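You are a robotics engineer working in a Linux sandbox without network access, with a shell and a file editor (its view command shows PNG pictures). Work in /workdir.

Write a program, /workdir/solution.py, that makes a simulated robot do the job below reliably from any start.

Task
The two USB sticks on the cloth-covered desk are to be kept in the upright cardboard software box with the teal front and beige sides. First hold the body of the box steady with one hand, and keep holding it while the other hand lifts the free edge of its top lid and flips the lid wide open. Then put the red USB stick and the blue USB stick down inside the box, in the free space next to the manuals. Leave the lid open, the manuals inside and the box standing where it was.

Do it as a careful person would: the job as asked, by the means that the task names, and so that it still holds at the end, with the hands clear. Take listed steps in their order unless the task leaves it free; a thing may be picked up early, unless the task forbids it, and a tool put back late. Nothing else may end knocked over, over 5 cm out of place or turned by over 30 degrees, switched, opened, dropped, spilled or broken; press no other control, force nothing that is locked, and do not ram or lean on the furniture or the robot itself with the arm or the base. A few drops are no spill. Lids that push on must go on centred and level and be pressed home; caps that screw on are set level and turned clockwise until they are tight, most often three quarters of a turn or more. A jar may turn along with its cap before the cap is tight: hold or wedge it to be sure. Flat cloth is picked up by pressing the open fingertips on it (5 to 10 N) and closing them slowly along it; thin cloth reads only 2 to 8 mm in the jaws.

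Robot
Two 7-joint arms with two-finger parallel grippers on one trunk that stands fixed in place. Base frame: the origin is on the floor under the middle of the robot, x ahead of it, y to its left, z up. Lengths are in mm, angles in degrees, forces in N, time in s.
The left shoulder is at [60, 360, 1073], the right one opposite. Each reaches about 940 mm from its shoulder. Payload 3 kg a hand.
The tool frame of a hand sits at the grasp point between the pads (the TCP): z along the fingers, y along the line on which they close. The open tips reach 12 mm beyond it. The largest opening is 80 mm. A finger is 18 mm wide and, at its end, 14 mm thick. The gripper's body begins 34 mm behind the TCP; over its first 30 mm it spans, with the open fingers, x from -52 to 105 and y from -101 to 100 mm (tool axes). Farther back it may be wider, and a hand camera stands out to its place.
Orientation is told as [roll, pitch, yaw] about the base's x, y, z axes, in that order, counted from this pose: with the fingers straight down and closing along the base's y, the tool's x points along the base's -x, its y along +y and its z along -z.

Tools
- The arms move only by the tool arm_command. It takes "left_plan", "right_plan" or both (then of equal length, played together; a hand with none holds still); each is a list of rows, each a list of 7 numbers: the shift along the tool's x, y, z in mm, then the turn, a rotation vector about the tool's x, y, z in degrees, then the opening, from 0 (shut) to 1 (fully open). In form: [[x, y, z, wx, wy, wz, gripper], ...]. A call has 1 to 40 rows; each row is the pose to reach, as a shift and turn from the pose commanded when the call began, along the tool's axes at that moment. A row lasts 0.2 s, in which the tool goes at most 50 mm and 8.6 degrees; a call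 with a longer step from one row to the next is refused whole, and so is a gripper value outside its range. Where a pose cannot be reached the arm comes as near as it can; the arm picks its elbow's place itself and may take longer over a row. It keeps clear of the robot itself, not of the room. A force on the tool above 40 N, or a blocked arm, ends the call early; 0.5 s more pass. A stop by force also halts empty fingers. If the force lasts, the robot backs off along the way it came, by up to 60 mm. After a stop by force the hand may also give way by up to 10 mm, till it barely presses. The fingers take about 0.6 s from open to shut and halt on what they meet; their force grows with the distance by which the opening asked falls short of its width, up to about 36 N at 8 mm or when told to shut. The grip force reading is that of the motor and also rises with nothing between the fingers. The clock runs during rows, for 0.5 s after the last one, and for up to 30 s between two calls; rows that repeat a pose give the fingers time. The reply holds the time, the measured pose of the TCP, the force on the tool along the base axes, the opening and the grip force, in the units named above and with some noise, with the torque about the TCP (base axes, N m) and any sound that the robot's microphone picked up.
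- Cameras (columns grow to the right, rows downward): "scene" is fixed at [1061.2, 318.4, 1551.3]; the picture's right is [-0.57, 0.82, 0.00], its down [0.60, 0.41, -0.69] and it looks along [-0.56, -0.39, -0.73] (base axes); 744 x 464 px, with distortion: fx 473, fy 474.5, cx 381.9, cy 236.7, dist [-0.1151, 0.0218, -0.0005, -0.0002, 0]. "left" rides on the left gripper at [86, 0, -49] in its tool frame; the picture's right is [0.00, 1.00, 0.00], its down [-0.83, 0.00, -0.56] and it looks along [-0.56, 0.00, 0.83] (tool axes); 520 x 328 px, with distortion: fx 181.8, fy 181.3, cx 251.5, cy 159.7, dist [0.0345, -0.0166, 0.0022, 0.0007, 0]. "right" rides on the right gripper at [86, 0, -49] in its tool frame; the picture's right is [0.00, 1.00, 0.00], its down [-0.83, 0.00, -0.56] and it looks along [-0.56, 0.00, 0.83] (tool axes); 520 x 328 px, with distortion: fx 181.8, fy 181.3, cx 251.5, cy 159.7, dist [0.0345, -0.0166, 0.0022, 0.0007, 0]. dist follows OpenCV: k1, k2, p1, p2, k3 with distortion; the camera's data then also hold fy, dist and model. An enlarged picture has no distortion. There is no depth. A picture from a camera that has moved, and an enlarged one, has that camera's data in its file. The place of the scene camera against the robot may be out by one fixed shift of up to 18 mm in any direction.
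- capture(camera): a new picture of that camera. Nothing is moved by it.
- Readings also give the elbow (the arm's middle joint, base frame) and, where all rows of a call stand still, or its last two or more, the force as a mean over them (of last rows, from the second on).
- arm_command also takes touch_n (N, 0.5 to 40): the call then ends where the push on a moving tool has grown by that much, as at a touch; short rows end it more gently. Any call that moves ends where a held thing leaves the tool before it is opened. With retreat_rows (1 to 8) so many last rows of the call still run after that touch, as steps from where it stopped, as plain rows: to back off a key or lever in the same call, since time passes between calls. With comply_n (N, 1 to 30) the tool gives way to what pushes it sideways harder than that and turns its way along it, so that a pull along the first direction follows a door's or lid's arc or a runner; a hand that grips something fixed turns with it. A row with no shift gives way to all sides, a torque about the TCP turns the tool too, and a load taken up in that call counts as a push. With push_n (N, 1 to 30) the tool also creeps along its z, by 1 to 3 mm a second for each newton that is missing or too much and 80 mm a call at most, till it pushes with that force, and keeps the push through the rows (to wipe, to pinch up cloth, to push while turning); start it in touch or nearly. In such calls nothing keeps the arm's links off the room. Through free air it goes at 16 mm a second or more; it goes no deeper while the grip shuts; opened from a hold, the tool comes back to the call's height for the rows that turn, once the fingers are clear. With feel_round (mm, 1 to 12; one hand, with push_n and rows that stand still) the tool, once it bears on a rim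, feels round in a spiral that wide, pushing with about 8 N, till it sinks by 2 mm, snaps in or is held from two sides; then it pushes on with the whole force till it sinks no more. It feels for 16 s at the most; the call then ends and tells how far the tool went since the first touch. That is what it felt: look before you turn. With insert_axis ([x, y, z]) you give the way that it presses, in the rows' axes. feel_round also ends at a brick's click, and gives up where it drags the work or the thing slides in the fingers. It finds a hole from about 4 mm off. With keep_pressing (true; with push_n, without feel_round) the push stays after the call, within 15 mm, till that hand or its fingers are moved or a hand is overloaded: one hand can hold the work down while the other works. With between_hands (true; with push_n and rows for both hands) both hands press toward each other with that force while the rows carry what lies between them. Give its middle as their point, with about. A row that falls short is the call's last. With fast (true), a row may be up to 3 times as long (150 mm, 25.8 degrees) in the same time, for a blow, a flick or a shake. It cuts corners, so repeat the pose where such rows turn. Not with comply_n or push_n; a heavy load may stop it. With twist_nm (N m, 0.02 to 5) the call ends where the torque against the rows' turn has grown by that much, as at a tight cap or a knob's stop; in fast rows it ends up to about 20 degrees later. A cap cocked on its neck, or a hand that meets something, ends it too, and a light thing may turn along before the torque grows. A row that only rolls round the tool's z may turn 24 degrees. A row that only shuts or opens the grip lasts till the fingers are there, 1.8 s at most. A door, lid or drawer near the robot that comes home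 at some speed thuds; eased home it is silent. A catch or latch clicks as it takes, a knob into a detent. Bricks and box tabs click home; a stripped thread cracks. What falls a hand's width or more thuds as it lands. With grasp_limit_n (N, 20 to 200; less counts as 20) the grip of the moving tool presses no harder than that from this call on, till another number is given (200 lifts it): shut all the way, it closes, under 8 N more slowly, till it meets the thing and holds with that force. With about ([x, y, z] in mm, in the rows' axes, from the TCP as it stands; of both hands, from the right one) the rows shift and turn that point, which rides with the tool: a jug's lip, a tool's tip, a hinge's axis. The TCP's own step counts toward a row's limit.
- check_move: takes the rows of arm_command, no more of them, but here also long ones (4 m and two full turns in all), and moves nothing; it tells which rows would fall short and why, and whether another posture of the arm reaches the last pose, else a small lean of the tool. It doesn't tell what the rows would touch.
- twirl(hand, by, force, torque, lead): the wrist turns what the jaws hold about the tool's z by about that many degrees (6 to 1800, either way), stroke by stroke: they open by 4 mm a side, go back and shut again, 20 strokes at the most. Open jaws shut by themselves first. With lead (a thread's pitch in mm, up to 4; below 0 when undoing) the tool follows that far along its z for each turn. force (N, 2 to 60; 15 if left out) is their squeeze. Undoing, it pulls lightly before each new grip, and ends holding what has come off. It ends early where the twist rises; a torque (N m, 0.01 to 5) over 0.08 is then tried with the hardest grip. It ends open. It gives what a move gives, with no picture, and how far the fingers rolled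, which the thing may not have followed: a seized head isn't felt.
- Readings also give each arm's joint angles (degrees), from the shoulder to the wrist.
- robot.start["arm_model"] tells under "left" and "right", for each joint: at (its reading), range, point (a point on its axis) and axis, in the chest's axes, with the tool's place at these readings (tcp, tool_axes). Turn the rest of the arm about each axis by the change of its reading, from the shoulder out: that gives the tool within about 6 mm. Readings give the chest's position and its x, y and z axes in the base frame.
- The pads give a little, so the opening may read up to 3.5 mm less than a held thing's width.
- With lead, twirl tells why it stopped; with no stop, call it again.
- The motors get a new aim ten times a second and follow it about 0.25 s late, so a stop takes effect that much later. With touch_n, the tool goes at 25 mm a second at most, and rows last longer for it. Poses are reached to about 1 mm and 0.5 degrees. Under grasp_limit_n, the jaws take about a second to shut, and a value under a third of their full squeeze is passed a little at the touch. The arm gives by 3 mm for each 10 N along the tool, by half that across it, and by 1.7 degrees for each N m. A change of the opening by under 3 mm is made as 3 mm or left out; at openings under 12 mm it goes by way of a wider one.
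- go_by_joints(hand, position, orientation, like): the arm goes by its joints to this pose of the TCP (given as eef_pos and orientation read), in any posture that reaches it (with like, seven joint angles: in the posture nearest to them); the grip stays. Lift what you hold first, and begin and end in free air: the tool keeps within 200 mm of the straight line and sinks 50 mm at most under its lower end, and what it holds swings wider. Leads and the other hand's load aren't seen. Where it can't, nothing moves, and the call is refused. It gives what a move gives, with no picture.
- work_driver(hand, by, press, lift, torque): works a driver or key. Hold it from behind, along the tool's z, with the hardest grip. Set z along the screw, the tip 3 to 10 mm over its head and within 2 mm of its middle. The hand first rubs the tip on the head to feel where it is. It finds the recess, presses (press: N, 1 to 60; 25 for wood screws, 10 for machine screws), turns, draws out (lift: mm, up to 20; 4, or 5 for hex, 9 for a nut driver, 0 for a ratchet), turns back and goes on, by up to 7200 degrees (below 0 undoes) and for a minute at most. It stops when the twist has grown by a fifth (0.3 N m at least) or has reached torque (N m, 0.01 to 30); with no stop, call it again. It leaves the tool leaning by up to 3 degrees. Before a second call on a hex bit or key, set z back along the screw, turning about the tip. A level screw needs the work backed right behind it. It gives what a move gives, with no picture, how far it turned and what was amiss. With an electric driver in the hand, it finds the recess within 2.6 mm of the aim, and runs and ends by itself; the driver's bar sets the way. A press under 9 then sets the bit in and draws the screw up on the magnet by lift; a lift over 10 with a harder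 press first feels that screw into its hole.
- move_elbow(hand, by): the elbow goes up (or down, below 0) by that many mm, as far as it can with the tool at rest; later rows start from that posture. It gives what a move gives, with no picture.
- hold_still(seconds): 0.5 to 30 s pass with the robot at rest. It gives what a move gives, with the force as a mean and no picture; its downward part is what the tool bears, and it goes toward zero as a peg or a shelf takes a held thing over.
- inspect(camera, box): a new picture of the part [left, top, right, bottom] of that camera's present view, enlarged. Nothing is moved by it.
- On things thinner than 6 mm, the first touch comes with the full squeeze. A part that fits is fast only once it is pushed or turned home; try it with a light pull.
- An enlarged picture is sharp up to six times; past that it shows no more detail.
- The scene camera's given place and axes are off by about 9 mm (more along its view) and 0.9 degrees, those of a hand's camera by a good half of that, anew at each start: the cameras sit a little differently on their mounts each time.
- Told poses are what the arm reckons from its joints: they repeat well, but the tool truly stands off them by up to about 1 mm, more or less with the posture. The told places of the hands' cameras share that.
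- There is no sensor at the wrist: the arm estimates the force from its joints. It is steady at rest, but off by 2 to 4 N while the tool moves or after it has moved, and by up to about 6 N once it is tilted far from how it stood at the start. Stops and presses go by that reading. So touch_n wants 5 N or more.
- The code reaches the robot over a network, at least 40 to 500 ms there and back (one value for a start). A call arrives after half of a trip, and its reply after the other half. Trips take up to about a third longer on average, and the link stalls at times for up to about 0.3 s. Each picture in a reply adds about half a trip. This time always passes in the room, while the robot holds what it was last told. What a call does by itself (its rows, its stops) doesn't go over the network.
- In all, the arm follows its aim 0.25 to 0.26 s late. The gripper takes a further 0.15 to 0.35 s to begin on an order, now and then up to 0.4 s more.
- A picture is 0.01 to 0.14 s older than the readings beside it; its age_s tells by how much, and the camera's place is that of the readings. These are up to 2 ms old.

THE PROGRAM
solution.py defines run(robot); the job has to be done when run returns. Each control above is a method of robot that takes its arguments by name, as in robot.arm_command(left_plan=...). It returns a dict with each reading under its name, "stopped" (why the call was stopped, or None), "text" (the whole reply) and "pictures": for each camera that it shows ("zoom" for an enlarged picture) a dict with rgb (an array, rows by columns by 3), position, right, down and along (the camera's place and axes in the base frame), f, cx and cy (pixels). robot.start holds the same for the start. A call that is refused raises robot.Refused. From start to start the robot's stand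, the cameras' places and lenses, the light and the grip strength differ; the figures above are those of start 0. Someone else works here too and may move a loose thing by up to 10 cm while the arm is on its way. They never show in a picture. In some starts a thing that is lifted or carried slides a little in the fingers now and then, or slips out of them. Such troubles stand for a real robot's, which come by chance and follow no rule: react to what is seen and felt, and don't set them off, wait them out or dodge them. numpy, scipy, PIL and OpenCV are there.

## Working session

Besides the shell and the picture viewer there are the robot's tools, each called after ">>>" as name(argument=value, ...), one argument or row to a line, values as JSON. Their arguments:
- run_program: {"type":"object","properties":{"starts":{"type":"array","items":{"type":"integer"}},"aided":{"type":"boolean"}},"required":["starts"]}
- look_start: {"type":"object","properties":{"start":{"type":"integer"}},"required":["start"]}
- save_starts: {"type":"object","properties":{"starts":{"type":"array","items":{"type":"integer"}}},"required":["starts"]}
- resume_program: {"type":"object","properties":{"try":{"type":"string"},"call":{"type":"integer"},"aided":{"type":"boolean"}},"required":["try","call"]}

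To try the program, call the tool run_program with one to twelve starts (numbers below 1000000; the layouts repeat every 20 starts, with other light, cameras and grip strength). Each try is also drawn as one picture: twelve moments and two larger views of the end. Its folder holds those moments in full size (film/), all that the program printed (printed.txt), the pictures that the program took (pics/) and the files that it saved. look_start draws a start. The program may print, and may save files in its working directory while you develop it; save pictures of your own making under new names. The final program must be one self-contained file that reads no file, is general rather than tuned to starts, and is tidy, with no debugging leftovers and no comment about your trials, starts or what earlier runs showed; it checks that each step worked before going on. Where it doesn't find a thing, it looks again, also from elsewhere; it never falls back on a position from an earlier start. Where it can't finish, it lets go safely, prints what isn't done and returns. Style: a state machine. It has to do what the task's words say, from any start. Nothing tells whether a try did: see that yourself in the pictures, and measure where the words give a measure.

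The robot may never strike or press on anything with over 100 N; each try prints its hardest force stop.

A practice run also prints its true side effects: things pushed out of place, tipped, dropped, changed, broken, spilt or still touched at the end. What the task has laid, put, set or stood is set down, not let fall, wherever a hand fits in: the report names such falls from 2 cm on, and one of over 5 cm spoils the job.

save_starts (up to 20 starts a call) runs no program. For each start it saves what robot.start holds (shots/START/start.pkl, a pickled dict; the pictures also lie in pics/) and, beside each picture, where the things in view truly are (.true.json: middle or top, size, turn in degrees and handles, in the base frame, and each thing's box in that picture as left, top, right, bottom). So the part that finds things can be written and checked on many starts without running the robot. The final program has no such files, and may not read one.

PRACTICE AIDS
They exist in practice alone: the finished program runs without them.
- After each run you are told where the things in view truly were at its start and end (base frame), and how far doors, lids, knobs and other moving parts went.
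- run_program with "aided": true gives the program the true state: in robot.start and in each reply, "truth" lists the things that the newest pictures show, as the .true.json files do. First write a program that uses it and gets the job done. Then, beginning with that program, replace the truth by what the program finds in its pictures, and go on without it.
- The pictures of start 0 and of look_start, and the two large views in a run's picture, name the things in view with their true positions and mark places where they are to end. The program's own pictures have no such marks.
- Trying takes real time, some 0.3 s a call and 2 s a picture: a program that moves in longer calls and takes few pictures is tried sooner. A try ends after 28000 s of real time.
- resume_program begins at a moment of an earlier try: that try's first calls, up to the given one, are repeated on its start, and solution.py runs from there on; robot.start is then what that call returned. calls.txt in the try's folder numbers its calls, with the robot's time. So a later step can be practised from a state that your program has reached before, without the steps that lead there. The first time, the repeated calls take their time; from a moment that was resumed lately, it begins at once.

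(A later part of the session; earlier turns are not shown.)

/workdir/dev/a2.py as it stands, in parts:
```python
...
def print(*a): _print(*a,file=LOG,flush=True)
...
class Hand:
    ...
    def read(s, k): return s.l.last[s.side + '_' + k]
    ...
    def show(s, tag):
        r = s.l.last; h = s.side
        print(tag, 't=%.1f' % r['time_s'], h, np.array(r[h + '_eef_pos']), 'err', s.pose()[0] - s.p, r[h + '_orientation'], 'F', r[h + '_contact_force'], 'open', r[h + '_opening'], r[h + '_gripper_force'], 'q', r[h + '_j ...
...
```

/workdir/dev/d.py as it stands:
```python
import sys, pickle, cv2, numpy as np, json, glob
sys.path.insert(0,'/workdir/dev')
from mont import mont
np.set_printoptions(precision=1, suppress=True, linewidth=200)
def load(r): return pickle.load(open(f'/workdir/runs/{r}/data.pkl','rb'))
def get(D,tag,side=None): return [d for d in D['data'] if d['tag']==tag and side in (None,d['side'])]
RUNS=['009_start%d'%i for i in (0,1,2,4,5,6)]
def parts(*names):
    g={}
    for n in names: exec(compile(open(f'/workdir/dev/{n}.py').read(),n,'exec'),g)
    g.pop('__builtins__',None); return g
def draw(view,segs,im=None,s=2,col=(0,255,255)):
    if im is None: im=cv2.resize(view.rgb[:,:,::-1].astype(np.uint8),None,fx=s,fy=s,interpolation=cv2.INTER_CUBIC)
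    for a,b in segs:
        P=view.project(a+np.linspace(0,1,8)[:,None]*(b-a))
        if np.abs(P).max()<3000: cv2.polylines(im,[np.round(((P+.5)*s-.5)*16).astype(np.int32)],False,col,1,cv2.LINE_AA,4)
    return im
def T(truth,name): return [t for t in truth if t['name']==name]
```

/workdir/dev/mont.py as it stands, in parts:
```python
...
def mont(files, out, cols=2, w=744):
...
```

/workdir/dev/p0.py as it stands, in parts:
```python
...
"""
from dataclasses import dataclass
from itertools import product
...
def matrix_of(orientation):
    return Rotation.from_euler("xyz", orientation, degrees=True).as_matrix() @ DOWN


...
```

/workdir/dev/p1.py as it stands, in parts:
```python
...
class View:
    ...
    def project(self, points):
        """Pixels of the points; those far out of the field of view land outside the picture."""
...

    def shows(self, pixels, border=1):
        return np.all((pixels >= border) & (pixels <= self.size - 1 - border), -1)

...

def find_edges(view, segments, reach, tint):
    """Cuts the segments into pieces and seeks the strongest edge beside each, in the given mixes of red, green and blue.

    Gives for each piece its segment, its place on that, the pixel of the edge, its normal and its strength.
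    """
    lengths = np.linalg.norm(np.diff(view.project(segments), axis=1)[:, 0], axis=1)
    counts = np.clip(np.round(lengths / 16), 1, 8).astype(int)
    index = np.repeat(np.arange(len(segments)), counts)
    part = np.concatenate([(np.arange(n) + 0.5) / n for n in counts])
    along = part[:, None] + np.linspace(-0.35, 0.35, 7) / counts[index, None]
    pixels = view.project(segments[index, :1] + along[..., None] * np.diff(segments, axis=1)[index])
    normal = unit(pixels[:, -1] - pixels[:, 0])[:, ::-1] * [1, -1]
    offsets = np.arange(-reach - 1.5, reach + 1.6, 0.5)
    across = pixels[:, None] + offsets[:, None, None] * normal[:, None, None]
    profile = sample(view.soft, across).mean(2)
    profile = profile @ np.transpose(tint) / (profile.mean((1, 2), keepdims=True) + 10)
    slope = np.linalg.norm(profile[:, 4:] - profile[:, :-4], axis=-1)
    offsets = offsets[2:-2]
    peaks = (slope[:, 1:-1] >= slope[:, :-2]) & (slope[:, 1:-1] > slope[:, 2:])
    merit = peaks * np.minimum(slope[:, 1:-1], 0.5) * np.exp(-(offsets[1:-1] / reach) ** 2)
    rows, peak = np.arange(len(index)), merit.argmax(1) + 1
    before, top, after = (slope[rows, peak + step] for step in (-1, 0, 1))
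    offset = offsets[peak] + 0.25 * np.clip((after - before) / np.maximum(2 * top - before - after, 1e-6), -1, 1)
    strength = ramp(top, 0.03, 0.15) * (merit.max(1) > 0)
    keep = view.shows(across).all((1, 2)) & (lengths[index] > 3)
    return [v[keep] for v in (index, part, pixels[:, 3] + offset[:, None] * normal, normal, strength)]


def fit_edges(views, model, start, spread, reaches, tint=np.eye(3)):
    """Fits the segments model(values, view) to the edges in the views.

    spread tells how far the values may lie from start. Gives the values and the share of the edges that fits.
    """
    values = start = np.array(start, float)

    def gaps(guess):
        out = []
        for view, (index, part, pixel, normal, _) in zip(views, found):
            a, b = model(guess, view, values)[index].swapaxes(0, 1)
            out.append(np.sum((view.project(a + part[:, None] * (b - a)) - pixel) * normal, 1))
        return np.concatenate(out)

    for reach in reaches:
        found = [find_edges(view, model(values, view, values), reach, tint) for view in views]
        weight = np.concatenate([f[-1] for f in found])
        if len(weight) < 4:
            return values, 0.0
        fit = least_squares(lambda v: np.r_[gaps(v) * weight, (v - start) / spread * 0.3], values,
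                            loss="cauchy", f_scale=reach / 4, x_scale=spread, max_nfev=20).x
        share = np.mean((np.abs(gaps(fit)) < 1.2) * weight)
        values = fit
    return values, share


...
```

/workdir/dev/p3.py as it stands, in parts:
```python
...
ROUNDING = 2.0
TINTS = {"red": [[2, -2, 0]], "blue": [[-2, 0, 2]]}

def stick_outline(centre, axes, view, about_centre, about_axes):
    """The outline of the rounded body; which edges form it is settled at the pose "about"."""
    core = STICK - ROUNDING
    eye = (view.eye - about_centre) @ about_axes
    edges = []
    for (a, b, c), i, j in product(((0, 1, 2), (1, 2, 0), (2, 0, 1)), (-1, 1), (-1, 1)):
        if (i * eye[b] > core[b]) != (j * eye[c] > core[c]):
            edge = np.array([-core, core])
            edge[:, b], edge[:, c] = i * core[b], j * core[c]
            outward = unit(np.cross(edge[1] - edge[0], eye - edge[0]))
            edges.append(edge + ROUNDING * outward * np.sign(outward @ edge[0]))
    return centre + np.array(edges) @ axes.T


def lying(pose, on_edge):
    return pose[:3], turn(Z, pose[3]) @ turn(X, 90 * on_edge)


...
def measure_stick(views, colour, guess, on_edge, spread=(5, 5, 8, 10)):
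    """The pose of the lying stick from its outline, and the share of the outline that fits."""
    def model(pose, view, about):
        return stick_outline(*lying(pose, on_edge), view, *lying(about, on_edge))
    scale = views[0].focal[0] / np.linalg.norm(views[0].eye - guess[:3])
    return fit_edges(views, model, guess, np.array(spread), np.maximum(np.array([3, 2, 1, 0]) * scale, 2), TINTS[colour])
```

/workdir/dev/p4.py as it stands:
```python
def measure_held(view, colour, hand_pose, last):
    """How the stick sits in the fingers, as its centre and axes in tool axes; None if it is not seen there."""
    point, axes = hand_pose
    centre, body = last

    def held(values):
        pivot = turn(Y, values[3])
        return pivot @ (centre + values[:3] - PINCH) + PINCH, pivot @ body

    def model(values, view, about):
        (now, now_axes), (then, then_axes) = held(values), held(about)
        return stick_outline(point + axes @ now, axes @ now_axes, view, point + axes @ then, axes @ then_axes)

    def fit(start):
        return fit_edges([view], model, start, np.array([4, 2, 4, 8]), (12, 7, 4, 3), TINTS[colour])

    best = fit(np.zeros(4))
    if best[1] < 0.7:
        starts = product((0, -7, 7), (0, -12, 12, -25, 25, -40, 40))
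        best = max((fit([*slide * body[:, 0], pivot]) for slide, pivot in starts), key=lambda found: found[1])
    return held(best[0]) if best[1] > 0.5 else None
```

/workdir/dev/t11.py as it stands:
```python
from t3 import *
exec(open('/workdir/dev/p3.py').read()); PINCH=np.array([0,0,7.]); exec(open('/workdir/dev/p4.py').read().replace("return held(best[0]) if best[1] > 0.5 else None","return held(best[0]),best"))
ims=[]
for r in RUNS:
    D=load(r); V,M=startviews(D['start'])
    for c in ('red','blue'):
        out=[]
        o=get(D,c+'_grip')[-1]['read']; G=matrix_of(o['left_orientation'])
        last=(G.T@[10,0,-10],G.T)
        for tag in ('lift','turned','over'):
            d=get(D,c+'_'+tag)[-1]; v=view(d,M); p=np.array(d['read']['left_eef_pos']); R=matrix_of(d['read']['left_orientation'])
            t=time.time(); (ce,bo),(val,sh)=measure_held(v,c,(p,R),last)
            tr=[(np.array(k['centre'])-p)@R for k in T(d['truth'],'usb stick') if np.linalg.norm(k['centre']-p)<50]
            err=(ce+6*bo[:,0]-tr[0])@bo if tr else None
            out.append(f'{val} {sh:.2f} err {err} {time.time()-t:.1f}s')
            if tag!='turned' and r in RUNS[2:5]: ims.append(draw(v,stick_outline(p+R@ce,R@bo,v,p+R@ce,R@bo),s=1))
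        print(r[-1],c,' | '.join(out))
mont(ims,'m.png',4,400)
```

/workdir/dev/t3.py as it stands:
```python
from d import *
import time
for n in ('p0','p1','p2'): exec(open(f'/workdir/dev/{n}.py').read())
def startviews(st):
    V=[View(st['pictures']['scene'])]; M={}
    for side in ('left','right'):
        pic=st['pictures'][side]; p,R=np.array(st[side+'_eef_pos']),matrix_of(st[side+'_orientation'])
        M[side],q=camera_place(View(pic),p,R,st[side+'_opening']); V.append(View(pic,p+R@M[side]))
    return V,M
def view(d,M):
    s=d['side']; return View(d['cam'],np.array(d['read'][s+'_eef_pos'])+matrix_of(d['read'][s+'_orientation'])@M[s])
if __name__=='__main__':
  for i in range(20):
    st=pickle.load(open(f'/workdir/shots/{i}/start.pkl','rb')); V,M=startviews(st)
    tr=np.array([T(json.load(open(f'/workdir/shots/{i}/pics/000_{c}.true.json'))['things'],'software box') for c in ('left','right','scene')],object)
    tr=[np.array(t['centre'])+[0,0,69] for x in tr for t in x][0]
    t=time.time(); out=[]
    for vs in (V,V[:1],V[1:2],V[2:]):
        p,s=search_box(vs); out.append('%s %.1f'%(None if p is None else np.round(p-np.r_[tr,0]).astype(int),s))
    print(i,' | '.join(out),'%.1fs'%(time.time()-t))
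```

View /workdir/dev/m.png

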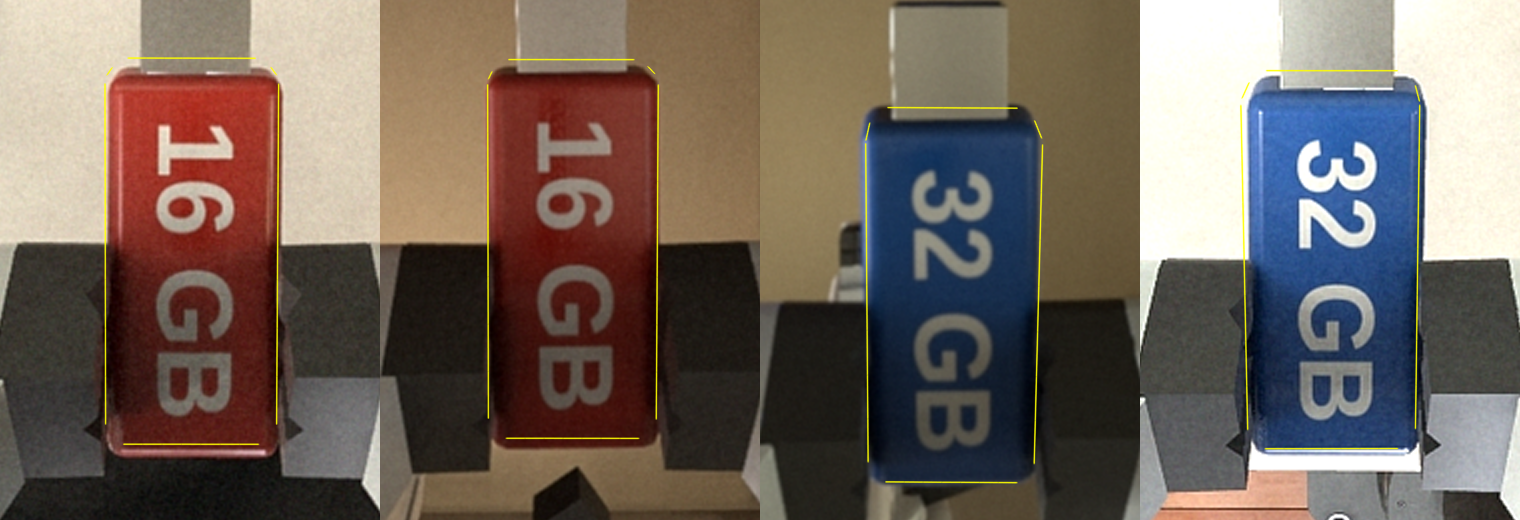

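```bash
cd /workdir/dev; python - <<'E'
s=open('p3.py').read()
s=s.replace("""            edge[:, b], edge[:, c] = i * core[b], j * core[c]
            outward""","""            edge[:, b], edge[:, c] = i * core[b], j * core[c]
            if a == 1 and j * eye[c] > core[c]:
                edge[:, b] = 0           # the plug may hide the far half of this end
            outward""")
s=s.replace('''def lying(pose, on_edge):''','''def unlettered(view, point):
    """The view without light marks as fine as the print on a stick at that point."""
    size = 2 * int(1.6 * view.scale_at(point)) + 1
    plain = copy(view)
    plain.soft = cv2.morphologyEx(view.soft, cv2.MORPH_OPEN, np.ones((size, size)))
    return plain


def lying(pose, on_edge):''')
s=s.replace("""    scale = views[0].focal[0] / np.linalg.norm(views[0].eye - guess[:3])
    return fit_edges(views, model, guess, np.array(spread), np.maximum(np.array([3, 2, 1, 0]) * scale, 2), TINTS[colour])""","""    reaches = np.maximum(np.array([3, 2, 1, 0]) * views[0].scale_at(guess[:3]), 2)
    return fit_edges([unlettered(v, guess[:3]) for v in views], model, guess, np.array(spread), reaches, TINTS[colour])""")
open('p3.py','w').write(s)
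s=open('p1.py').read()
s=s.replace('''    def shows(self''','''    def scale_at(self, point):
        """Pixels to a millimetre."""
        return self.focal[0] / np.linalg.norm(point - self.eye)

    def shows(self''')
open('p1.py','w').write(s)
s=open('p0.py').read()
s=s.replace("from dataclasses","from collections import Counter\nfrom copy import copy\nfrom dataclasses")
open('p0.py','w').write(s)
s=open('p4.py').read()
s=s.replace("fit_edges([view], model","fit_edges([plain], model").replace("    best = fit(np.zeros(4))","    plain = unlettered(view, point)\n    best = fit(np.zeros(4))").replace("best[1] < 0.7","best[1] < 0.65")
open('p4.py','w').write(s)
E
python t11.py
```

```text
0 red [-1.4  0.1  1.5 -7. ] 0.83 err [-1.1 -0.9 -3.7] 0.1s | [-0.5  0.3 -0.2  2.6] 0.88 err [ 1.5 -0.   0.3] 0.0s | [-0.7  0.4 -0.1  2.2] 0.88 err [ 0.4  0.2 -0.2] 0.0s
0 blue [-1.7  0.6  0.2  3.9] 0.88 err [-1.5 -0.1 -0.3] 0.0s | [-1.1  0.3 -0.5  2.2] 0.85 err [0.7 0.1 0.6] 0.0s | [-1.3  0.3 -0.5  2.5] 0.88 err [0.6 0.1 0.6] 0.0s
1 red [-0.5  0.1  0.2 -1. ] 0.73 err [-0.1  0.5 -0.8] 0.1s | [-2.   0.6  1.8 -2.1] 0.76 err [-0.7 -1.  -3.4] 0.1s | [-0.4  0.4 -0.3  3.6] 0.85 err [ 0.2 -0.1  0.9] 0.0s
1 blue [-2.2  0.3  0.9  3.9] 0.96 err [-0.9  0.4 -1.1] 0.0s | [-2.1  0.6  0.7  0.5] 0.81 err [-1.7 -0.9 -1.4] 0.1s | [-0.7  0.2 -0.9  2.8] 0.85 err [-0.4 -0.2  1.3] 0.0s
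2 red [-0.  -0.1 -0.5 -1.1] 0.88 err [-0.6 -0.4  0.3] 0.0s | [-1.8  0.5  1.6 -5.1] 0.81 err [-1.7 -0.4 -2.9] 0.0s | [-2.2  0.4  1.9 -3.9] 0.73 err [-1.5 -0.3 -3.6] 0.1s
2 blue [-1.2  0.   0.7  2.7] 0.77 err [-0.6 -0.4 -0.3] 0.0s | [-1.8  0.3  1.2 -2.1] 0.88 err [-1.7 -0.2 -2.6] 0.0s | [-1.6 -0.1  0.8 -2.3] 0.69 err [-1.9 -0.3 -1.9] 0.1s
4 red [-1.3  0.2 -0.7 -1.1] 0.69 err [-1.4 -1.3 -0.1] 0.1s | [-1.5  0.2  0.3 -2.1] 0.85 err [0.2 0.8 0.2] 0.0s | [-1.2  0.1 -0.  -2.1] 0.69 err [0.6 1.4 0.4] 0.0s
4 blue [-1.8  0.3  0.1  2.6] 0.88 err [-1.4 -1.3 -0.9] 0.0s | [-1.2  0.2 -0.7  2.2] 0.88 err [-0.4  0.8  0.1] 0.1s | [-1.   0.1 -0.9  1.5] 0.81 err [ 0.1  1.  -0.2] 0.1s
5 red [-0.5  0.1 -0.8 -0.3] 0.96 err [-0.2  0.6 -1.2] 0.1s | [-1.3  0.2 -0.3  0.4] 0.65 err [ 0.3  0.2 -0.2] 0.1s | [-0.9 -0.1 -0.9  1.9] 0.96 err [-0.1 -0.3  2.5] 0.1s
5 blue [-0.4  0.1  0.5  2.4] 0.88 err [ 0.1 -0.3 -1.2] 0.0s | [-1.6  0.3  1.2 -2.8] 0.81 err [-0.5 -0.1 -2.5] 0.1s | [ 0.1 -0.1 -0.6  2. ] 0.77 err [0.5 0.6 0.7] 0.1s
6 red [-0.2  0.1  0.5 -0.7] 0.81 err [-0.4  0.7 -1.1] 0.0s | [ 0.2 -0.1 -0.1  4.7] 0.77 err [-0.2 -0.6  1.1] 0.1s | [-1.6  0.2  1.7 -4.6] 0.85 err [-2.2 -0.9 -2.5] 0.1s
6 blue [-1.1  0.2  1.   4.2] 0.92 err [-0.7 -0.1 -0.3] 0.0s | [ 0.6 -0.  -0.9  4.2] 0.73 err [ 0.1 -0.   1.6] 0.1s | [-1.8  0.5  1.  -1.8] 0.77 err [-2.3  0.  -2.1] 0.1s
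```

```bash
cd /workdir/dev; cat > t12.py <<'E'
from t3 import *
exec(open('/workdir/dev/p3.py').read())
ims=[];im2=[]
for r,c,tag in (('009_start0','red','lift'),('009_start2','red','over'),('009_start2','blue','turned'),('009_start6','red','over')):
    D=load(r); V,M=startviews(D['start']); d=get(D,c+'_'+tag)[-1]; v=view(d,M)
    o=get(D,c+'_grip')[-1]['read']; G=matrix_of(o['left_orientation']); p=np.array(d['read']['left_eef_pos']); R=matrix_of(d['read']['left_orientation'])
    ce,bo=G.T@[10,0,-10],G.T
    u=(v.project(p+R@ce)*2).astype(int); seg=stick_outline(p+R@ce,R@bo,v,p+R@ce,R@bo)
    pl=unlettered(v,p)
    for out,w,img in ((ims,pl,(pl.soft@np.transpose(TINTS[c]))[...,0]*.8+100),(im2,pl,(pl.log@np.transpose(TINTS[c]))[...,0]*50+80)):
        im=cv2.cvtColor(cv2.resize(np.clip(img,0,255).astype(np.uint8),None,fx=2,fy=2),cv2.COLOR_GRAY2BGR)
        f=find_edges(w,seg,7,TINTS[c])
        if out is ims:
          for q,s in zip(f[2],f[4]): cv2.circle(im,tuple(np.round(q*2+.5).astype(int)),2,(0,int(255*s),255),-1)
        out.append(im[170:650,u[0]-190:u[0]+190])
mont(ims+im2,'m.png',4,380)
E
python t12.py
```

```text
(no output)
```

View /workdir/dev/m.png

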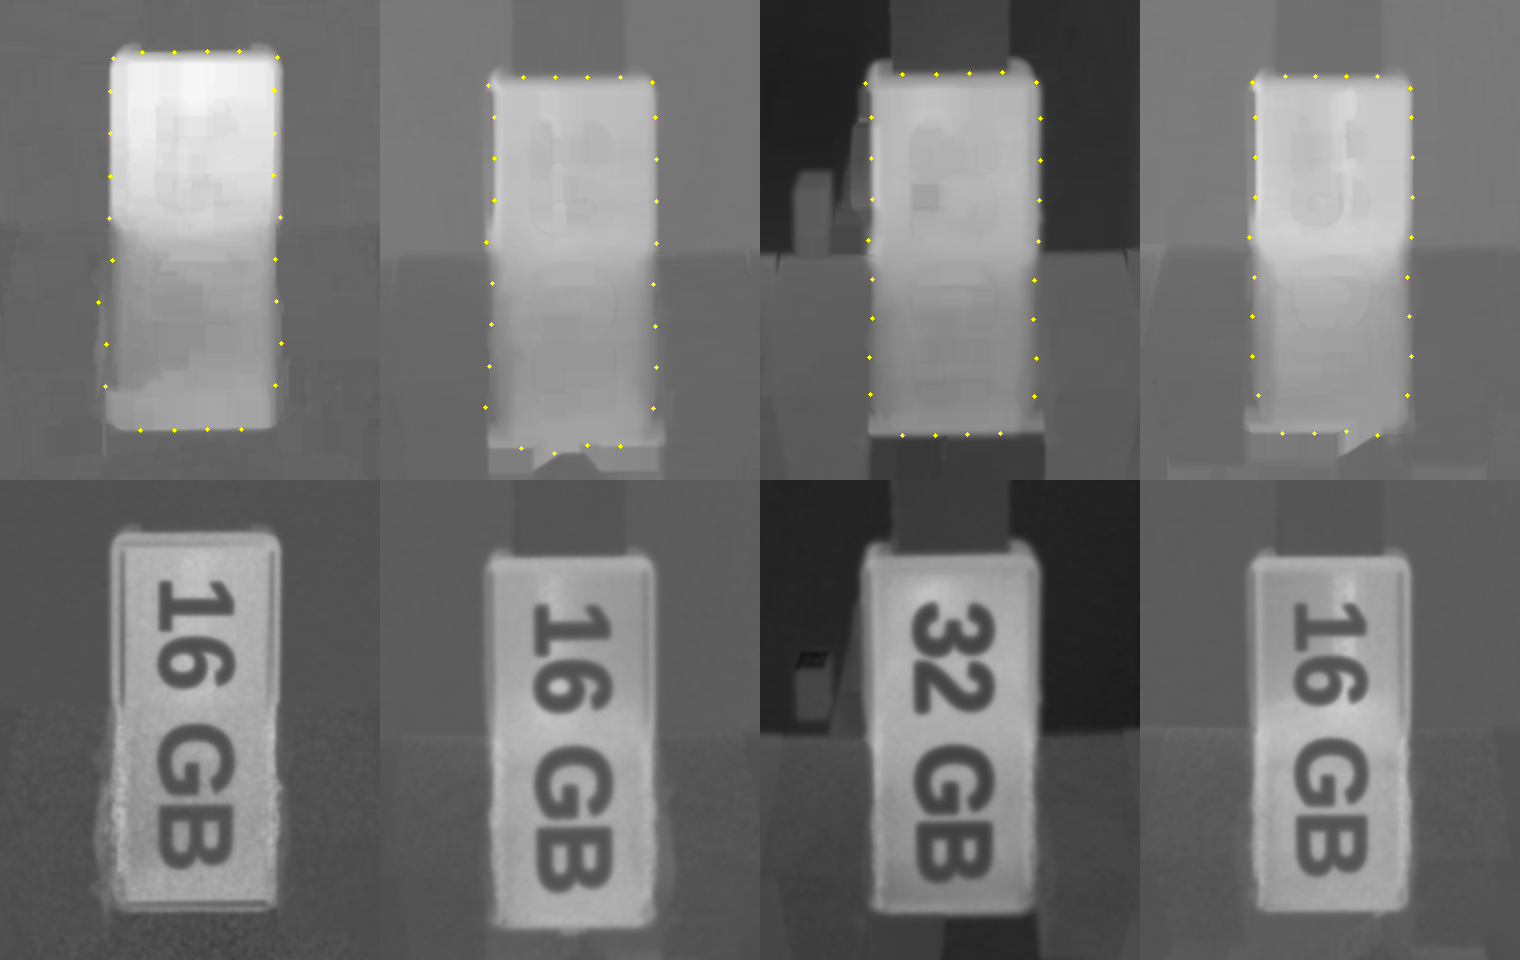

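```bash
cd /workdir/dev; python - <<'E'
s=open('p3.py').read()
a=s.index('def unlettered'); b=s.index('def lying')
s=s[:a]+'''def silhouette(view, colour, point):
    """The view reduced to the stick's hue, without the print that a stick at that point would show."""
    size = 2 * int(1.6 * view.scale_at(point)) + 1
    hue = cv2.morphologyEx(view.log @ np.float32(HUES[colour]), cv2.MORPH_CLOSE, np.ones((size, size)))
    plain = copy(view)
    plain.soft = 100 + 60 * hue[..., None]
    return plain


'''+s[b:]
s=s.replace('''TINTS = {"red": [[2, -2, 0]], "blue": [[-2, 0, 2]]}''','''HUES = {"red": (1, -1, 0), "blue": (-1, 0, 1)}''')
s=s.replace("fit_edges([unlettered(v, guess[:3]) for v in views], model, guess, np.array(spread), reaches, TINTS[colour])","fit_edges([silhouette(view, colour, guess[:3]) for view in views], model, guess, np.array(spread), reaches)")
open('p3.py','w').write(s)
s=open('p1.py').read()
s=s.replace("def find_edges(view, segments, reach, tint):","def find_edges(view, segments, reach):").replace("the strongest edge beside each, in the given mixes of red, green and blue.","the strongest edge beside each.")
s=s.replace("profile = profile @ np.transpose(tint) / (","profile = profile / (").replace(", reaches, tint=np.eye(3)):",", reaches):").replace("reach, tint) for","reach) for")
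open('p1.py','w').write(s)
s=open('p4.py').read()
s=s.replace("unlettered(view, point)","silhouette(view, colour, point)").replace(", TINTS[colour])",")")
open('p4.py','w').write(s)
E
python t11.py; cat > t13.py <<'E'
from t3 import *
exec(open('/workdir/dev/p3.py').read())
for r in RUNS:
    D=load(r); V,M=startviews(D['start']); top=np.array(T(D['start']['truth'],'software box')[0]['centre'])+[0,0,69]
    for c,o in (('red',[159,239,-182]),('blue',[-81,419,-182])):
        tr=np.r_[top+o,0]; out=[]
        for tags in (['near'],['low'],['scan1','scan2','scan3']):
            vs=[view(get(D,c+'_'+t)[0],M) for t in tags]
            p,s=measure_stick(vs,c,tr+[2,-2,2,5],False); p2,s2=measure_stick(vs,c,tr+[2,-2,2,5],True)
            out.append(f'{p-tr} {s:.2f} edge {s2:.2f}')
        print(r[-1],c,' | '.join(out))
E
python t13.py
```

```text
0 red [-2.   0.5  1.2  3. ] 0.83 err [-1.1 -1.3 -1.5] 0.1s | [-1.   0.2  0.2  1.9] 0.82 err [ 1.2  0.1 -0.4] 0.1s | [-1.3  0.3  0.4  1. ] 0.88 err [ 0.2  0.3 -1.2] 0.1s
0 blue [-2.8  0.5  1.1  2. ] 0.88 err [-2.2 -0.1 -1.9] 0.0s | [-1.9  0.2  0.1  2.1] 0.77 err [ 0.2  0.1 -0.2] 0.1s | [-2.3  0.2  0.4  1.3] 0.89 err [-0.   0.2 -0.9] 0.0s
1 red [-2.1  0.3  1.6  3. ] 0.91 err [-0.4  0.3 -2.1] 0.0s | [-2.   0.6  1.8 -2.5] 0.67 err [-0.7 -0.9 -3.5] 0.1s | [-1.   0.5  0.3  2.1] 0.78 err [-0.2 -0.2 -0.2] 0.1s
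1 blue [-3.4  0.3  1.8  1.8] 0.92 err [-1.8  0.3 -3. ] 0.0s | [-0.9  0.2 -0.3  4.2] 0.79 err [-0.7 -0.4  1. ] 0.1s | [-2.1  0.2  0.1  1.9] 0.77 err [-1.3 -0.3 -0.3] 0.1s
2 red [-1.9  0.1  1.3  1.7] 0.80 err [-1.  -0.6 -1.6] 0.1s | [-1.9  0.5  1.7 -5.1] 0.80 err [-1.8 -0.4 -3.1] 0.1s | [-2.1  0.4  1.9 -4.9] 0.74 err [-1.4 -0.3 -3.7] 0.0s
2 blue [-2.4  0.1  1.5  1.1] 0.77 err [-1.4 -0.5 -1.9] 0.1s | [-2.7  0.4  2.  -3. ] 0.76 err [-2.2 -0.3 -3.9] 0.0s | [ 0.1 -0.5 -0.6  3.6] 0.72 err [-0.6  0.2  1.5] 0.1s
4 red [-2.8  0.3  0.7  2.1] 0.85 err [-1.6 -1.4 -1.3] 0.1s | [-1.8  0.2  0.6 -3.2] 0.90 err [ 0.   0.8 -0.4] 0.1s | [-1.9  0.2  0.9 -4.8] 0.89 err [ 0.3  1.4 -1.2] 0.1s
4 blue [-2.8  0.3  1.   1.6] 0.87 err [-2.1 -1.3 -2.3] 0.0s | [-2.1  0.2  0.1  1.2] 0.83 err [-0.9  0.9 -1.2] 0.1s | [-2.3  0.1  0.2  1. ] 0.89 err [-0.5  1.  -1.9] 0.0s
5 red [-2.   0.2  0.8  2.3] 0.82 err [-0.5  0.5 -2.8] 0.1s | [-2.   0.5  1.1 -4.5] 0.77 err [ 0.  -0.1 -2.7] 0.1s | [-1.5  0.1 -0.2  0.1] 0.74 err [-0.4 -0.5  1.2] 0.1s
5 blue [-1.6  0.2  1.7  1. ] 0.77 err [-0.6 -0.5 -3.1] 0.1s | [-0.6 -0.2 -0.1  2.4] 0.82 err [0.2 0.4 0.2] 0.1s | [-1.  -0.1  0.4  1.6] 0.77 err [-0.1  0.6 -0.8] 0.1s
6 red [-1.7  0.1  1.8  2.7] 0.89 err [-0.7  0.7 -2.3] 0.1s | [-1.7  0.2  2.2 -4. ] 0.78 err [-1.2 -0.9 -3.8] 0.1s | [-2.   0.1  2.3 -5.4] 0.88 err [-2.3 -0.8 -3.3] 0.1s
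6 blue [-2.2  0.1  1.8  2.3] 0.96 err [-1.5  0.  -2. ] 0.0s | [-0.3 -0.  -0.2  3.9] 0.77 err [-0.5 -0.   0.5] 0.1s | [-1.   0.2  0.2  3.2] 0.76 err [-1.5  0.3  0.2] 0.0s
0 red [-0.  -0.8 -2.5 -0.3] 1.00 edge 0.58 | [-0.6 -1.3 -1.  -0.4] 1.00 edge 0.56 | [ 0.4 -1.9 -0.4 16.7] 0.70 edge 0.71
0 blue [-0.9 -0.7 -2.1 -0.5] 1.00 edge 0.33 | [-0.7 -0.6 -2.1 -0.5] 0.86 edge 0.58 | [-0.2  0.4 -2.2 -0.7] 1.00 edge 0.80
1 red [ 0.2 -0.6 -2.2  0.1] 0.99 edge 0.28 | [-0.1 -0.1 -1.9  0.2] 0.85 edge 0.50 | [ 1.3  1.2 -0.2  1.9] 0.99 edge 0.82
1 blue [-0.4 -0.1 -3.5  0.1] 1.00 edge 0.60 | [-0.9 -0.4 -3.1  0. ] 0.85 edge 0.40 | [ 1.3  1.4  0.6 12.5] 1.00 edge 0.82
2 red [-0.5 -0.  -3.8  0.6] 0.99 edge 0.54 | [-1.1 -0.2 -1.9  0.6] 0.86 edge 0.40 | [-1.   1.8 -2.   0.6] 1.00 edge 0.81
2 blue [-1.4 -1.6 -6.3  8.6] 0.30 edge 0.57 | [-1.1 -0.2 -2.4  0.5] 0.86 edge 0.46 | [-1.1  1.8 -0.7  0.8] 1.00 edge 0.83
4 red [-0.9 -1.1 -1.3  0.1] 0.98 edge 0.40 | [-1.4 -1.4 -2.5 -0.2] 1.00 edge 0.56 | [-1.1 -1.  -1.3  0.2] 1.00 edge 0.81
4 blue [-1.2 -0.4 -2.2  0.1] 1.00 edge 0.45 | [-1.8 -0.8 -2.3  0.1] 0.95 edge 0.58 | [-0.7 -0.6 -2.4  0.6] 1.00 edge 0.83
5 red [ 0.7  0.1 -2.6  0.4] 0.99 edge 0.55 | [-0.5  0.6 -3.3  0.3] 1.00 edge 0.53 | [-0.5 -2.9  0.7  6.1] 0.55 edge 0.77
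5 blue [-0.5  1.  -3.   0.5] 1.00 edge 0.59 | [-0.9 -0.2 -2.6  0.3] 0.86 edge 0.40 | [-0.   2.1 -2.7  0.9] 1.00 edge 0.86
6 red [-0.1 -2.5 -1.4  0.2] 1.00 edge 0.28 | [ 0.3 -0.3 -1.5  0.1] 0.86 edge 0.50 | [ 1.1 -0.7  0.3 -0.5] 1.00 edge 0.57
6 blue [ 0.1 -0.4 -3.3  0.3] 1.00 edge 0.30 | [-0.8 -0.5 -2.5  0.2] 0.86 edge 0.40 | [ 0.9 -1.2 -1.5  0.5] 1.00 edge 0.81
```

```bash
cd /workdir/dev; cat > t14.py <<'E'
from t3 import *
exec(open('/workdir/dev/p3.py').read()); PINCH=np.array([0,0,7.]); exec(open('/workdir/dev/p4.py').read().replace("return held(best[0]) if best[1] > 0.5 else None","return held(best[0]),best"))
def mk(mode):
    def sil(view,colour,point):
        size = 2 * int(1.6 * view.scale_at(point)) + 1; K=np.ones((size,size)); pl=copy(view); H=np.float32(HUES[colour])
        op=cv2.morphologyEx(view.soft,cv2.MORPH_OPEN,K); hue=view.log@H; hc=cv2.morphologyEx(hue,cv2.MORPH_CLOSE,K)
        lin=cv2.morphologyEx(view.soft@H,cv2.MORPH_CLOSE,K)
        if mode=='lin': pl.soft=(100+2*(view.soft@H))[...,None]
        if mode=='linc': pl.soft=(100+2*lin)[...,None]
        if mode=='rgb': pl.soft=op
        if mode=='rgb+h': pl.soft=np.dstack([op,100+40*hc])
        if mode=='paint':
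            m=(hc-hue>0.15)&(cv2.erode(hc,np.ones((size//2+1,)*2))>0.5)
            pl.soft=np.where(m[...,None],op,view.soft)
        if mode=='h': pl.soft=(100+60*hc)[...,None]
        if mode=='hsat': pl.soft=(100+100*np.clip(hc,-0.2,0.8))[...,None]
        return pl
    return sil
data=[]
for r in RUNS:
    D=load(r); V,M=startviews(D['start']); data.append((r,D,M))
rng=np.random.default_rng(0)
for mode in ('lin','linc','rgb','rgb+h','paint','h','hsat'):
    silhouette=mk(mode); E=[]; S={k:[] for k in ('near','low','scan1')}
    for r,D,M in data:
        top=np.array(T(D['start']['truth'],'software box')[0]['centre'])+[0,0,69]
        for c,o in (('red',[159,239,-182]),('blue',[-81,419,-182])):
            G=matrix_of(get(D,c+'_grip')[-1]['read']['left_orientation']); last=(G.T@[10,0,-10],G.T)
            for tag in ('lift','turned','over'):
                if r[-1]=='4' and c=='red' and tag!='lift': continue
                d=get(D,c+'_'+tag)[-1]; v=view(d,M); p=np.array(d['read']['left_eef_pos']); R=matrix_of(d['read']['left_orientation'])
                (ce,bo),(val,sh)=measure_held(v,c,(p,R),last)
                E.append([(G@(ce+20*bo[:,0]))[2]+10,val[3],sh])
            tr=np.r_[top+o,0]
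            for tags in (['near'],['low'],['scan1','scan2','scan3']):
                vs=[view(get(D,c+'_'+t)[0],M) for t in tags]
                for k in range(2):
                    g=tr+rng.normal(0,1,4)*[1.5,1.5,2,3]
                    p,s=measure_stick(vs,c,g,False); S[tags[0]].append([*(p-tr),s,measure_stick(vs,c,g,True)[1]])
    E=np.array(E); print(mode,'held tip',E[:,0].mean().round(1),E[:,0].std().round(1),'pitch',E[:,1].mean().round(1),E[:,1].std().round(1),'share',E[:,2].min().round(2))
    for k,s in S.items():
        s=np.array(s); print('    ',k,s[:,:4].mean(0),'max',np.abs(s[:,:4]).max(0),'share',s[:,4].min().round(2),'edge',s[:,5].max().round(2),'diff',(s[:,4]-s[:,5]).min().round(2))
E
python t14.py
```

```text
lin held tip 0.8 1.0 pitch 1.8 1.2 share 0.61
     near [ 0.  -0.6  0.4  0.2] max [5.  4.3 2.  0.7] share 0.69 edge 1.0 diff 0.0
     low [-0.8 -0.4 -0.4  0.1] max [1.7 1.3 2.1 0.5] share 0.86 edge 0.8 diff 0.06
     scan1 [-0.4  0.5  0.8  0.4] max [5.1 5.2 2.8 3.8] share 0.6 edge 0.95 diff -0.24
linc held tip 0.7 1.0 pitch 1.8 1.1 share 0.61
     near [-0.6 -0.2  0.6  0.2] max [1.3 3.9 1.9 1.2] share 0.45 edge 0.75 diff -0.14
     low [-0.6 -0.4 -0.4  0.1] max [3.7 1.3 2.2 0.5] share 0.71 edge 0.53 diff 0.26
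     scan1 [-0.2  0.7  0.9  0.3] max [4.9 2.2 2.8 3. ] share 0.71 edge 0.91 diff 0.09
rgb held tip -0.4 2.5 pitch 0.2 3.8 share 0.71
     near [-0.2 -0.4  0.5  0.1] max [5.1 2.5 3.5 0.5] share 0.86 edge 0.86 diff -0.0
     low [ 0.  -0.3 -0.3  0.1] max [2.3 3.3 2.9 0.9] share 0.41 edge 0.53 diff -0.07
     scan1 [-0.3 -0.   0.3 -0.3] max [ 5.2  4.9  2.6 13.6] share 0.71 edge 0.88 diff -0.08
rgb+h held tip -0.5 2.4 pitch 0.3 3.4 share 0.77
     near [-0.4 -0.1 -0.4  0.2] max [6.1 2.1 3.  4.2] share 0.44 edge 0.86 diff -0.21
     low [-0.1 -0.4 -0.5  0.1] max [3.6 1.3 2.  0.6] share 0.74 edge 0.55 diff 0.3
     scan1 [-0.1  0.3  0.1 -0.2] max [ 4.5  4.3  3.6 14.4] share 0.71 edge 0.93 diff -0.13
paint held tip -0.1 2.2 pitch 0.8 3.1 share 0.77
     near [-0.2 -0.2  0.4  0.2] max [1.1 3.3 3.3 1. ] share 0.66 edge 0.92 diff -0.07
     low [-0.5 -0.6 -0.7  0.5] max [3.  4.2 6.8 9.4] share 0.36 edge 0.62 diff -0.18
     scan1 [ 0.   0.2  0.2 -0.1] max [ 3.6  3.6  2.6 15.1] share 0.71 edge 0.93 diff -0.13
h held tip -1.3 2.0 pitch 0.8 2.7 share 0.67
     near [-0.3 -0.5 -2.6  0.6] max [4.9 2.5 6.9 9.9] share 0.36 edge 0.6 diff -0.22
     low [-0.8 -0.4 -2.3  0.1] max [1.8 1.3 3.3 0.6] share 0.85 edge 0.59 diff 0.28
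     scan1 [ 0.   0.5 -1.   0.2] max [ 5.7  4.7  3.1 13.5] share 0.6 edge 0.86 diff -0.16
hsat held tip -1.2 1.8 pitch 0.5 2.7 share 0.69
     near [-0.5 -0.4 -0.8  0.1] max [1.3 2.5 3.2 0.5] share 1.0 edge 0.61 diff 0.39
     low [-0.8 -0.4 -2.   0.1] max [2.  1.3 3.3 0.6] share 0.85 edge 0.53 diff 0.32
     scan1 [ 0.   0.7 -1.   0.6] max [1.3 2.3 3.  9. ] share 1.0 edge 0.91 diff 0.09
```

```bash
cd /workdir/dev; python - <<'E'
s=open('t14.py').read()
s=s.replace("        return pl\n","""        if mode=='hsat.6': pl.soft=(100+120*np.clip(hc,-0.2,0.6))[...,None]
        if mode=='hsat.45': pl.soft=(100+150*np.clip(hc,-0.1,0.45))[...,None]
        if mode=='linsat25': pl.soft=(100+3*np.clip(lin,-10,25))[...,None]
        if mode=='linsat40': pl.soft=(100+2*np.clip(lin,-10,40))[...,None]
        if mode=='mix': pl.soft=np.dstack([100+60*np.clip(hc,-0.2,0.8),100+1.5*lin])
        if mode=='mix2': pl.soft=(100+50*np.clip(hc,-0.2,0.8)+1.0*lin)[...,None]
        return pl
""").replace("('lin','linc','rgb','rgb+h','paint','h','hsat')","('hsat.6','hsat.45','linsat25','linsat40','mix','mix2')")
open('t14.py','w').write(s)
E
python t14.py
```

```text
hsat.6 held tip 0.3 1.2 pitch 1.5 1.8 share 0.77
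     near [-0.3 -0.6  1.8  0.2] max [2.5 4.5 5.4 3.4] share 0.38 edge 0.6 diff -0.22
     low [-0.4 -0.5 -0.2  0.2] max [1.5 1.4 2.3 0.5] share 0.77 edge 0.56 diff 0.27
     scan1 [-0.1  0.7  0.1  0.9] max [4.6 2.1 3.1 8.3] share 0.69 edge 0.92 diff 0.08
hsat.45 held tip 1.1 1.3 pitch 2.0 1.5 share 0.77
     near [-0.3 -0.2  3.8  0.2] max [1.2 5.  7.9 3.1] share 0.27 edge 0.6 diff -0.27
     low [ 0.1 -0.4  1.1  0.1] max [2.9 1.3 3.4 0.6] share 0.64 edge 0.53 diff 0.19
     scan1 [-0.   0.6  2.4  0.1] max [4.9 2.2 7.3 3.6] share 0.7 edge 0.92 diff 0.08
linsat25 held tip 2.3 2.7 pitch 3.6 5.2 share 0.45
     near [-0.2 -0.3  8.6  0.1] max [ 1.4  2.6 14.9  0.6] share 0.85 edge 0.58 diff 0.29
     low [ 0.6 -0.2  3.1  0.1] max [2.5 3.6 6.8 0.9] share 0.27 edge 0.53 diff -0.2
     scan1 [-0.9  0.5  2.6 -0.1] max [4.6 4.  7.6 3.8] share 0.4 edge 0.81 diff -0.09
linsat40 held tip 1.2 1.6 pitch 2.3 1.6 share 0.63
     near [-0.4  0.1  4.1  0.2] max [1.1 2.4 7.5 0.6] share 0.29 edge 0.6 diff -0.25
     low [-0.4 -0.4  0.8  0.2] max [1.5 1.3 2.9 0.6] share 0.85 edge 0.53 diff 0.36
     scan1 [-0.6  0.4  3.3 -0.2] max [ 2.3  3.3 10.8  4.2] share 0.38 edge 0.9 diff -0.31
mix held tip 0.3 1.1 pitch 1.8 1.4 share 0.73
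     near [-0.6 -0.2  0.6  0.2] max [1.3 3.7 2.2 0.7] share 0.39 edge 0.73 diff -0.18
     low [-0.8 -0.6 -1.   0.1] max [2.1 4.8 4.7 1. ] share 0.38 edge 0.67 diff -0.16
     scan1 [-0.4  0.2  0.5  0. ] max [1.5 5.  2.3 4. ] share 0.6 edge 0.99 diff -0.27
mix2 held tip 0.2 1.2 pitch 1.7 1.5 share 0.72
     near [-0.2 -0.5  0.5  0.6] max [ 3.6  2.5  2.4 11. ] share 0.41 edge 0.63 diff -0.19
     low [-0.7 -0.4 -1.3  0.1] max [1.8 1.3 2.6 0.5] share 0.85 edge 0.56 diff 0.29
     scan1 [0.2 0.7 0.1 0. ] max [5.2 2.3 2.3 4.5] share 0.68 edge 0.94 diff -0.18
```

```bash
cd /workdir/dev; sed -i 's/np.array(\[3, 2, 1, 0\]) \* views/np.array([7, 4, 2, 1, 0]) * views/' p3.py; sed -i "s/('hsat.6','hsat.45','linsat25','linsat40','mix','mix2')/('linc','hsat','mix','mix2')/; s/silhouette=mk(mode);/silhouette=mk(mode); rng=np.random.default_rng(1);/; s/range(2):/range(3):/" t14.py; sed -i 's/(12, 7, 4, 3)/(24, 14, 7, 4, 3)/' p4.py; python t14.py
```

```text
linc held tip 0.8 1.1 pitch 2.1 2.0 share 0.61
     near [-0.6 -0.3  0.6  0.1] max [1.3 2.5 2.1 0.7] share 1.0 edge 0.64 diff 0.36
     low [-0.8 -0.4 -0.5  0.1] max [1.7 1.3 2.3 0.5] share 0.86 edge 0.67 diff 0.24
     scan1 [-0.5  0.7  1.   0.1] max [1.5 2.2 2.8 4.5] share 1.0 edge 0.95 diff 0.05
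hsat held tip -1.1 1.8 pitch 0.6 2.6 share 0.69
     near [-0.5 -0.4 -0.7  0.1] max [1.3 2.6 3.1 0.6] share 1.0 edge 0.64 diff 0.36
     low [-0.8 -0.4 -2.   0.1] max [2.  1.3 3.3 0.6] share 0.85 edge 0.62 diff 0.24
     scan1 [ 0.   0.7 -1.   0.3] max [1.3 2.3 3.  4. ] share 1.0 edge 0.93 diff 0.07
mix held tip 0.3 1.1 pitch 1.8 1.5 share 0.67
     near [-0.6 -0.4  0.6  0.2] max [1.3 2.5 2.3 0.7] share 1.0 edge 0.64 diff 0.36
     low [-0.7 -0.4 -0.9  0.1] max [1.7 1.3 2.7 0.5] share 0.85 edge 0.67 diff 0.24
     scan1 [-0.4  0.7  0.5  0. ] max [1.5 2.2 2.3 4.5] share 1.0 edge 0.99 diff 0.01
mix2 held tip 0.2 1.2 pitch 1.8 1.6 share 0.67
     near [-0.6 -0.4  0.6  0.1] max [1.4 2.5 2.4 0.6] share 1.0 edge 0.63 diff 0.37
     low [-0.6 -0.4 -1.3  0.1] max [1.8 1.3 2.7 0.5] share 0.85 edge 0.67 diff 0.25
     scan1 [-0.3  0.7  0.1 -0.1] max [1.4 2.2 2.  4.5] share 1.0 edge 0.95 diff 0.05
```

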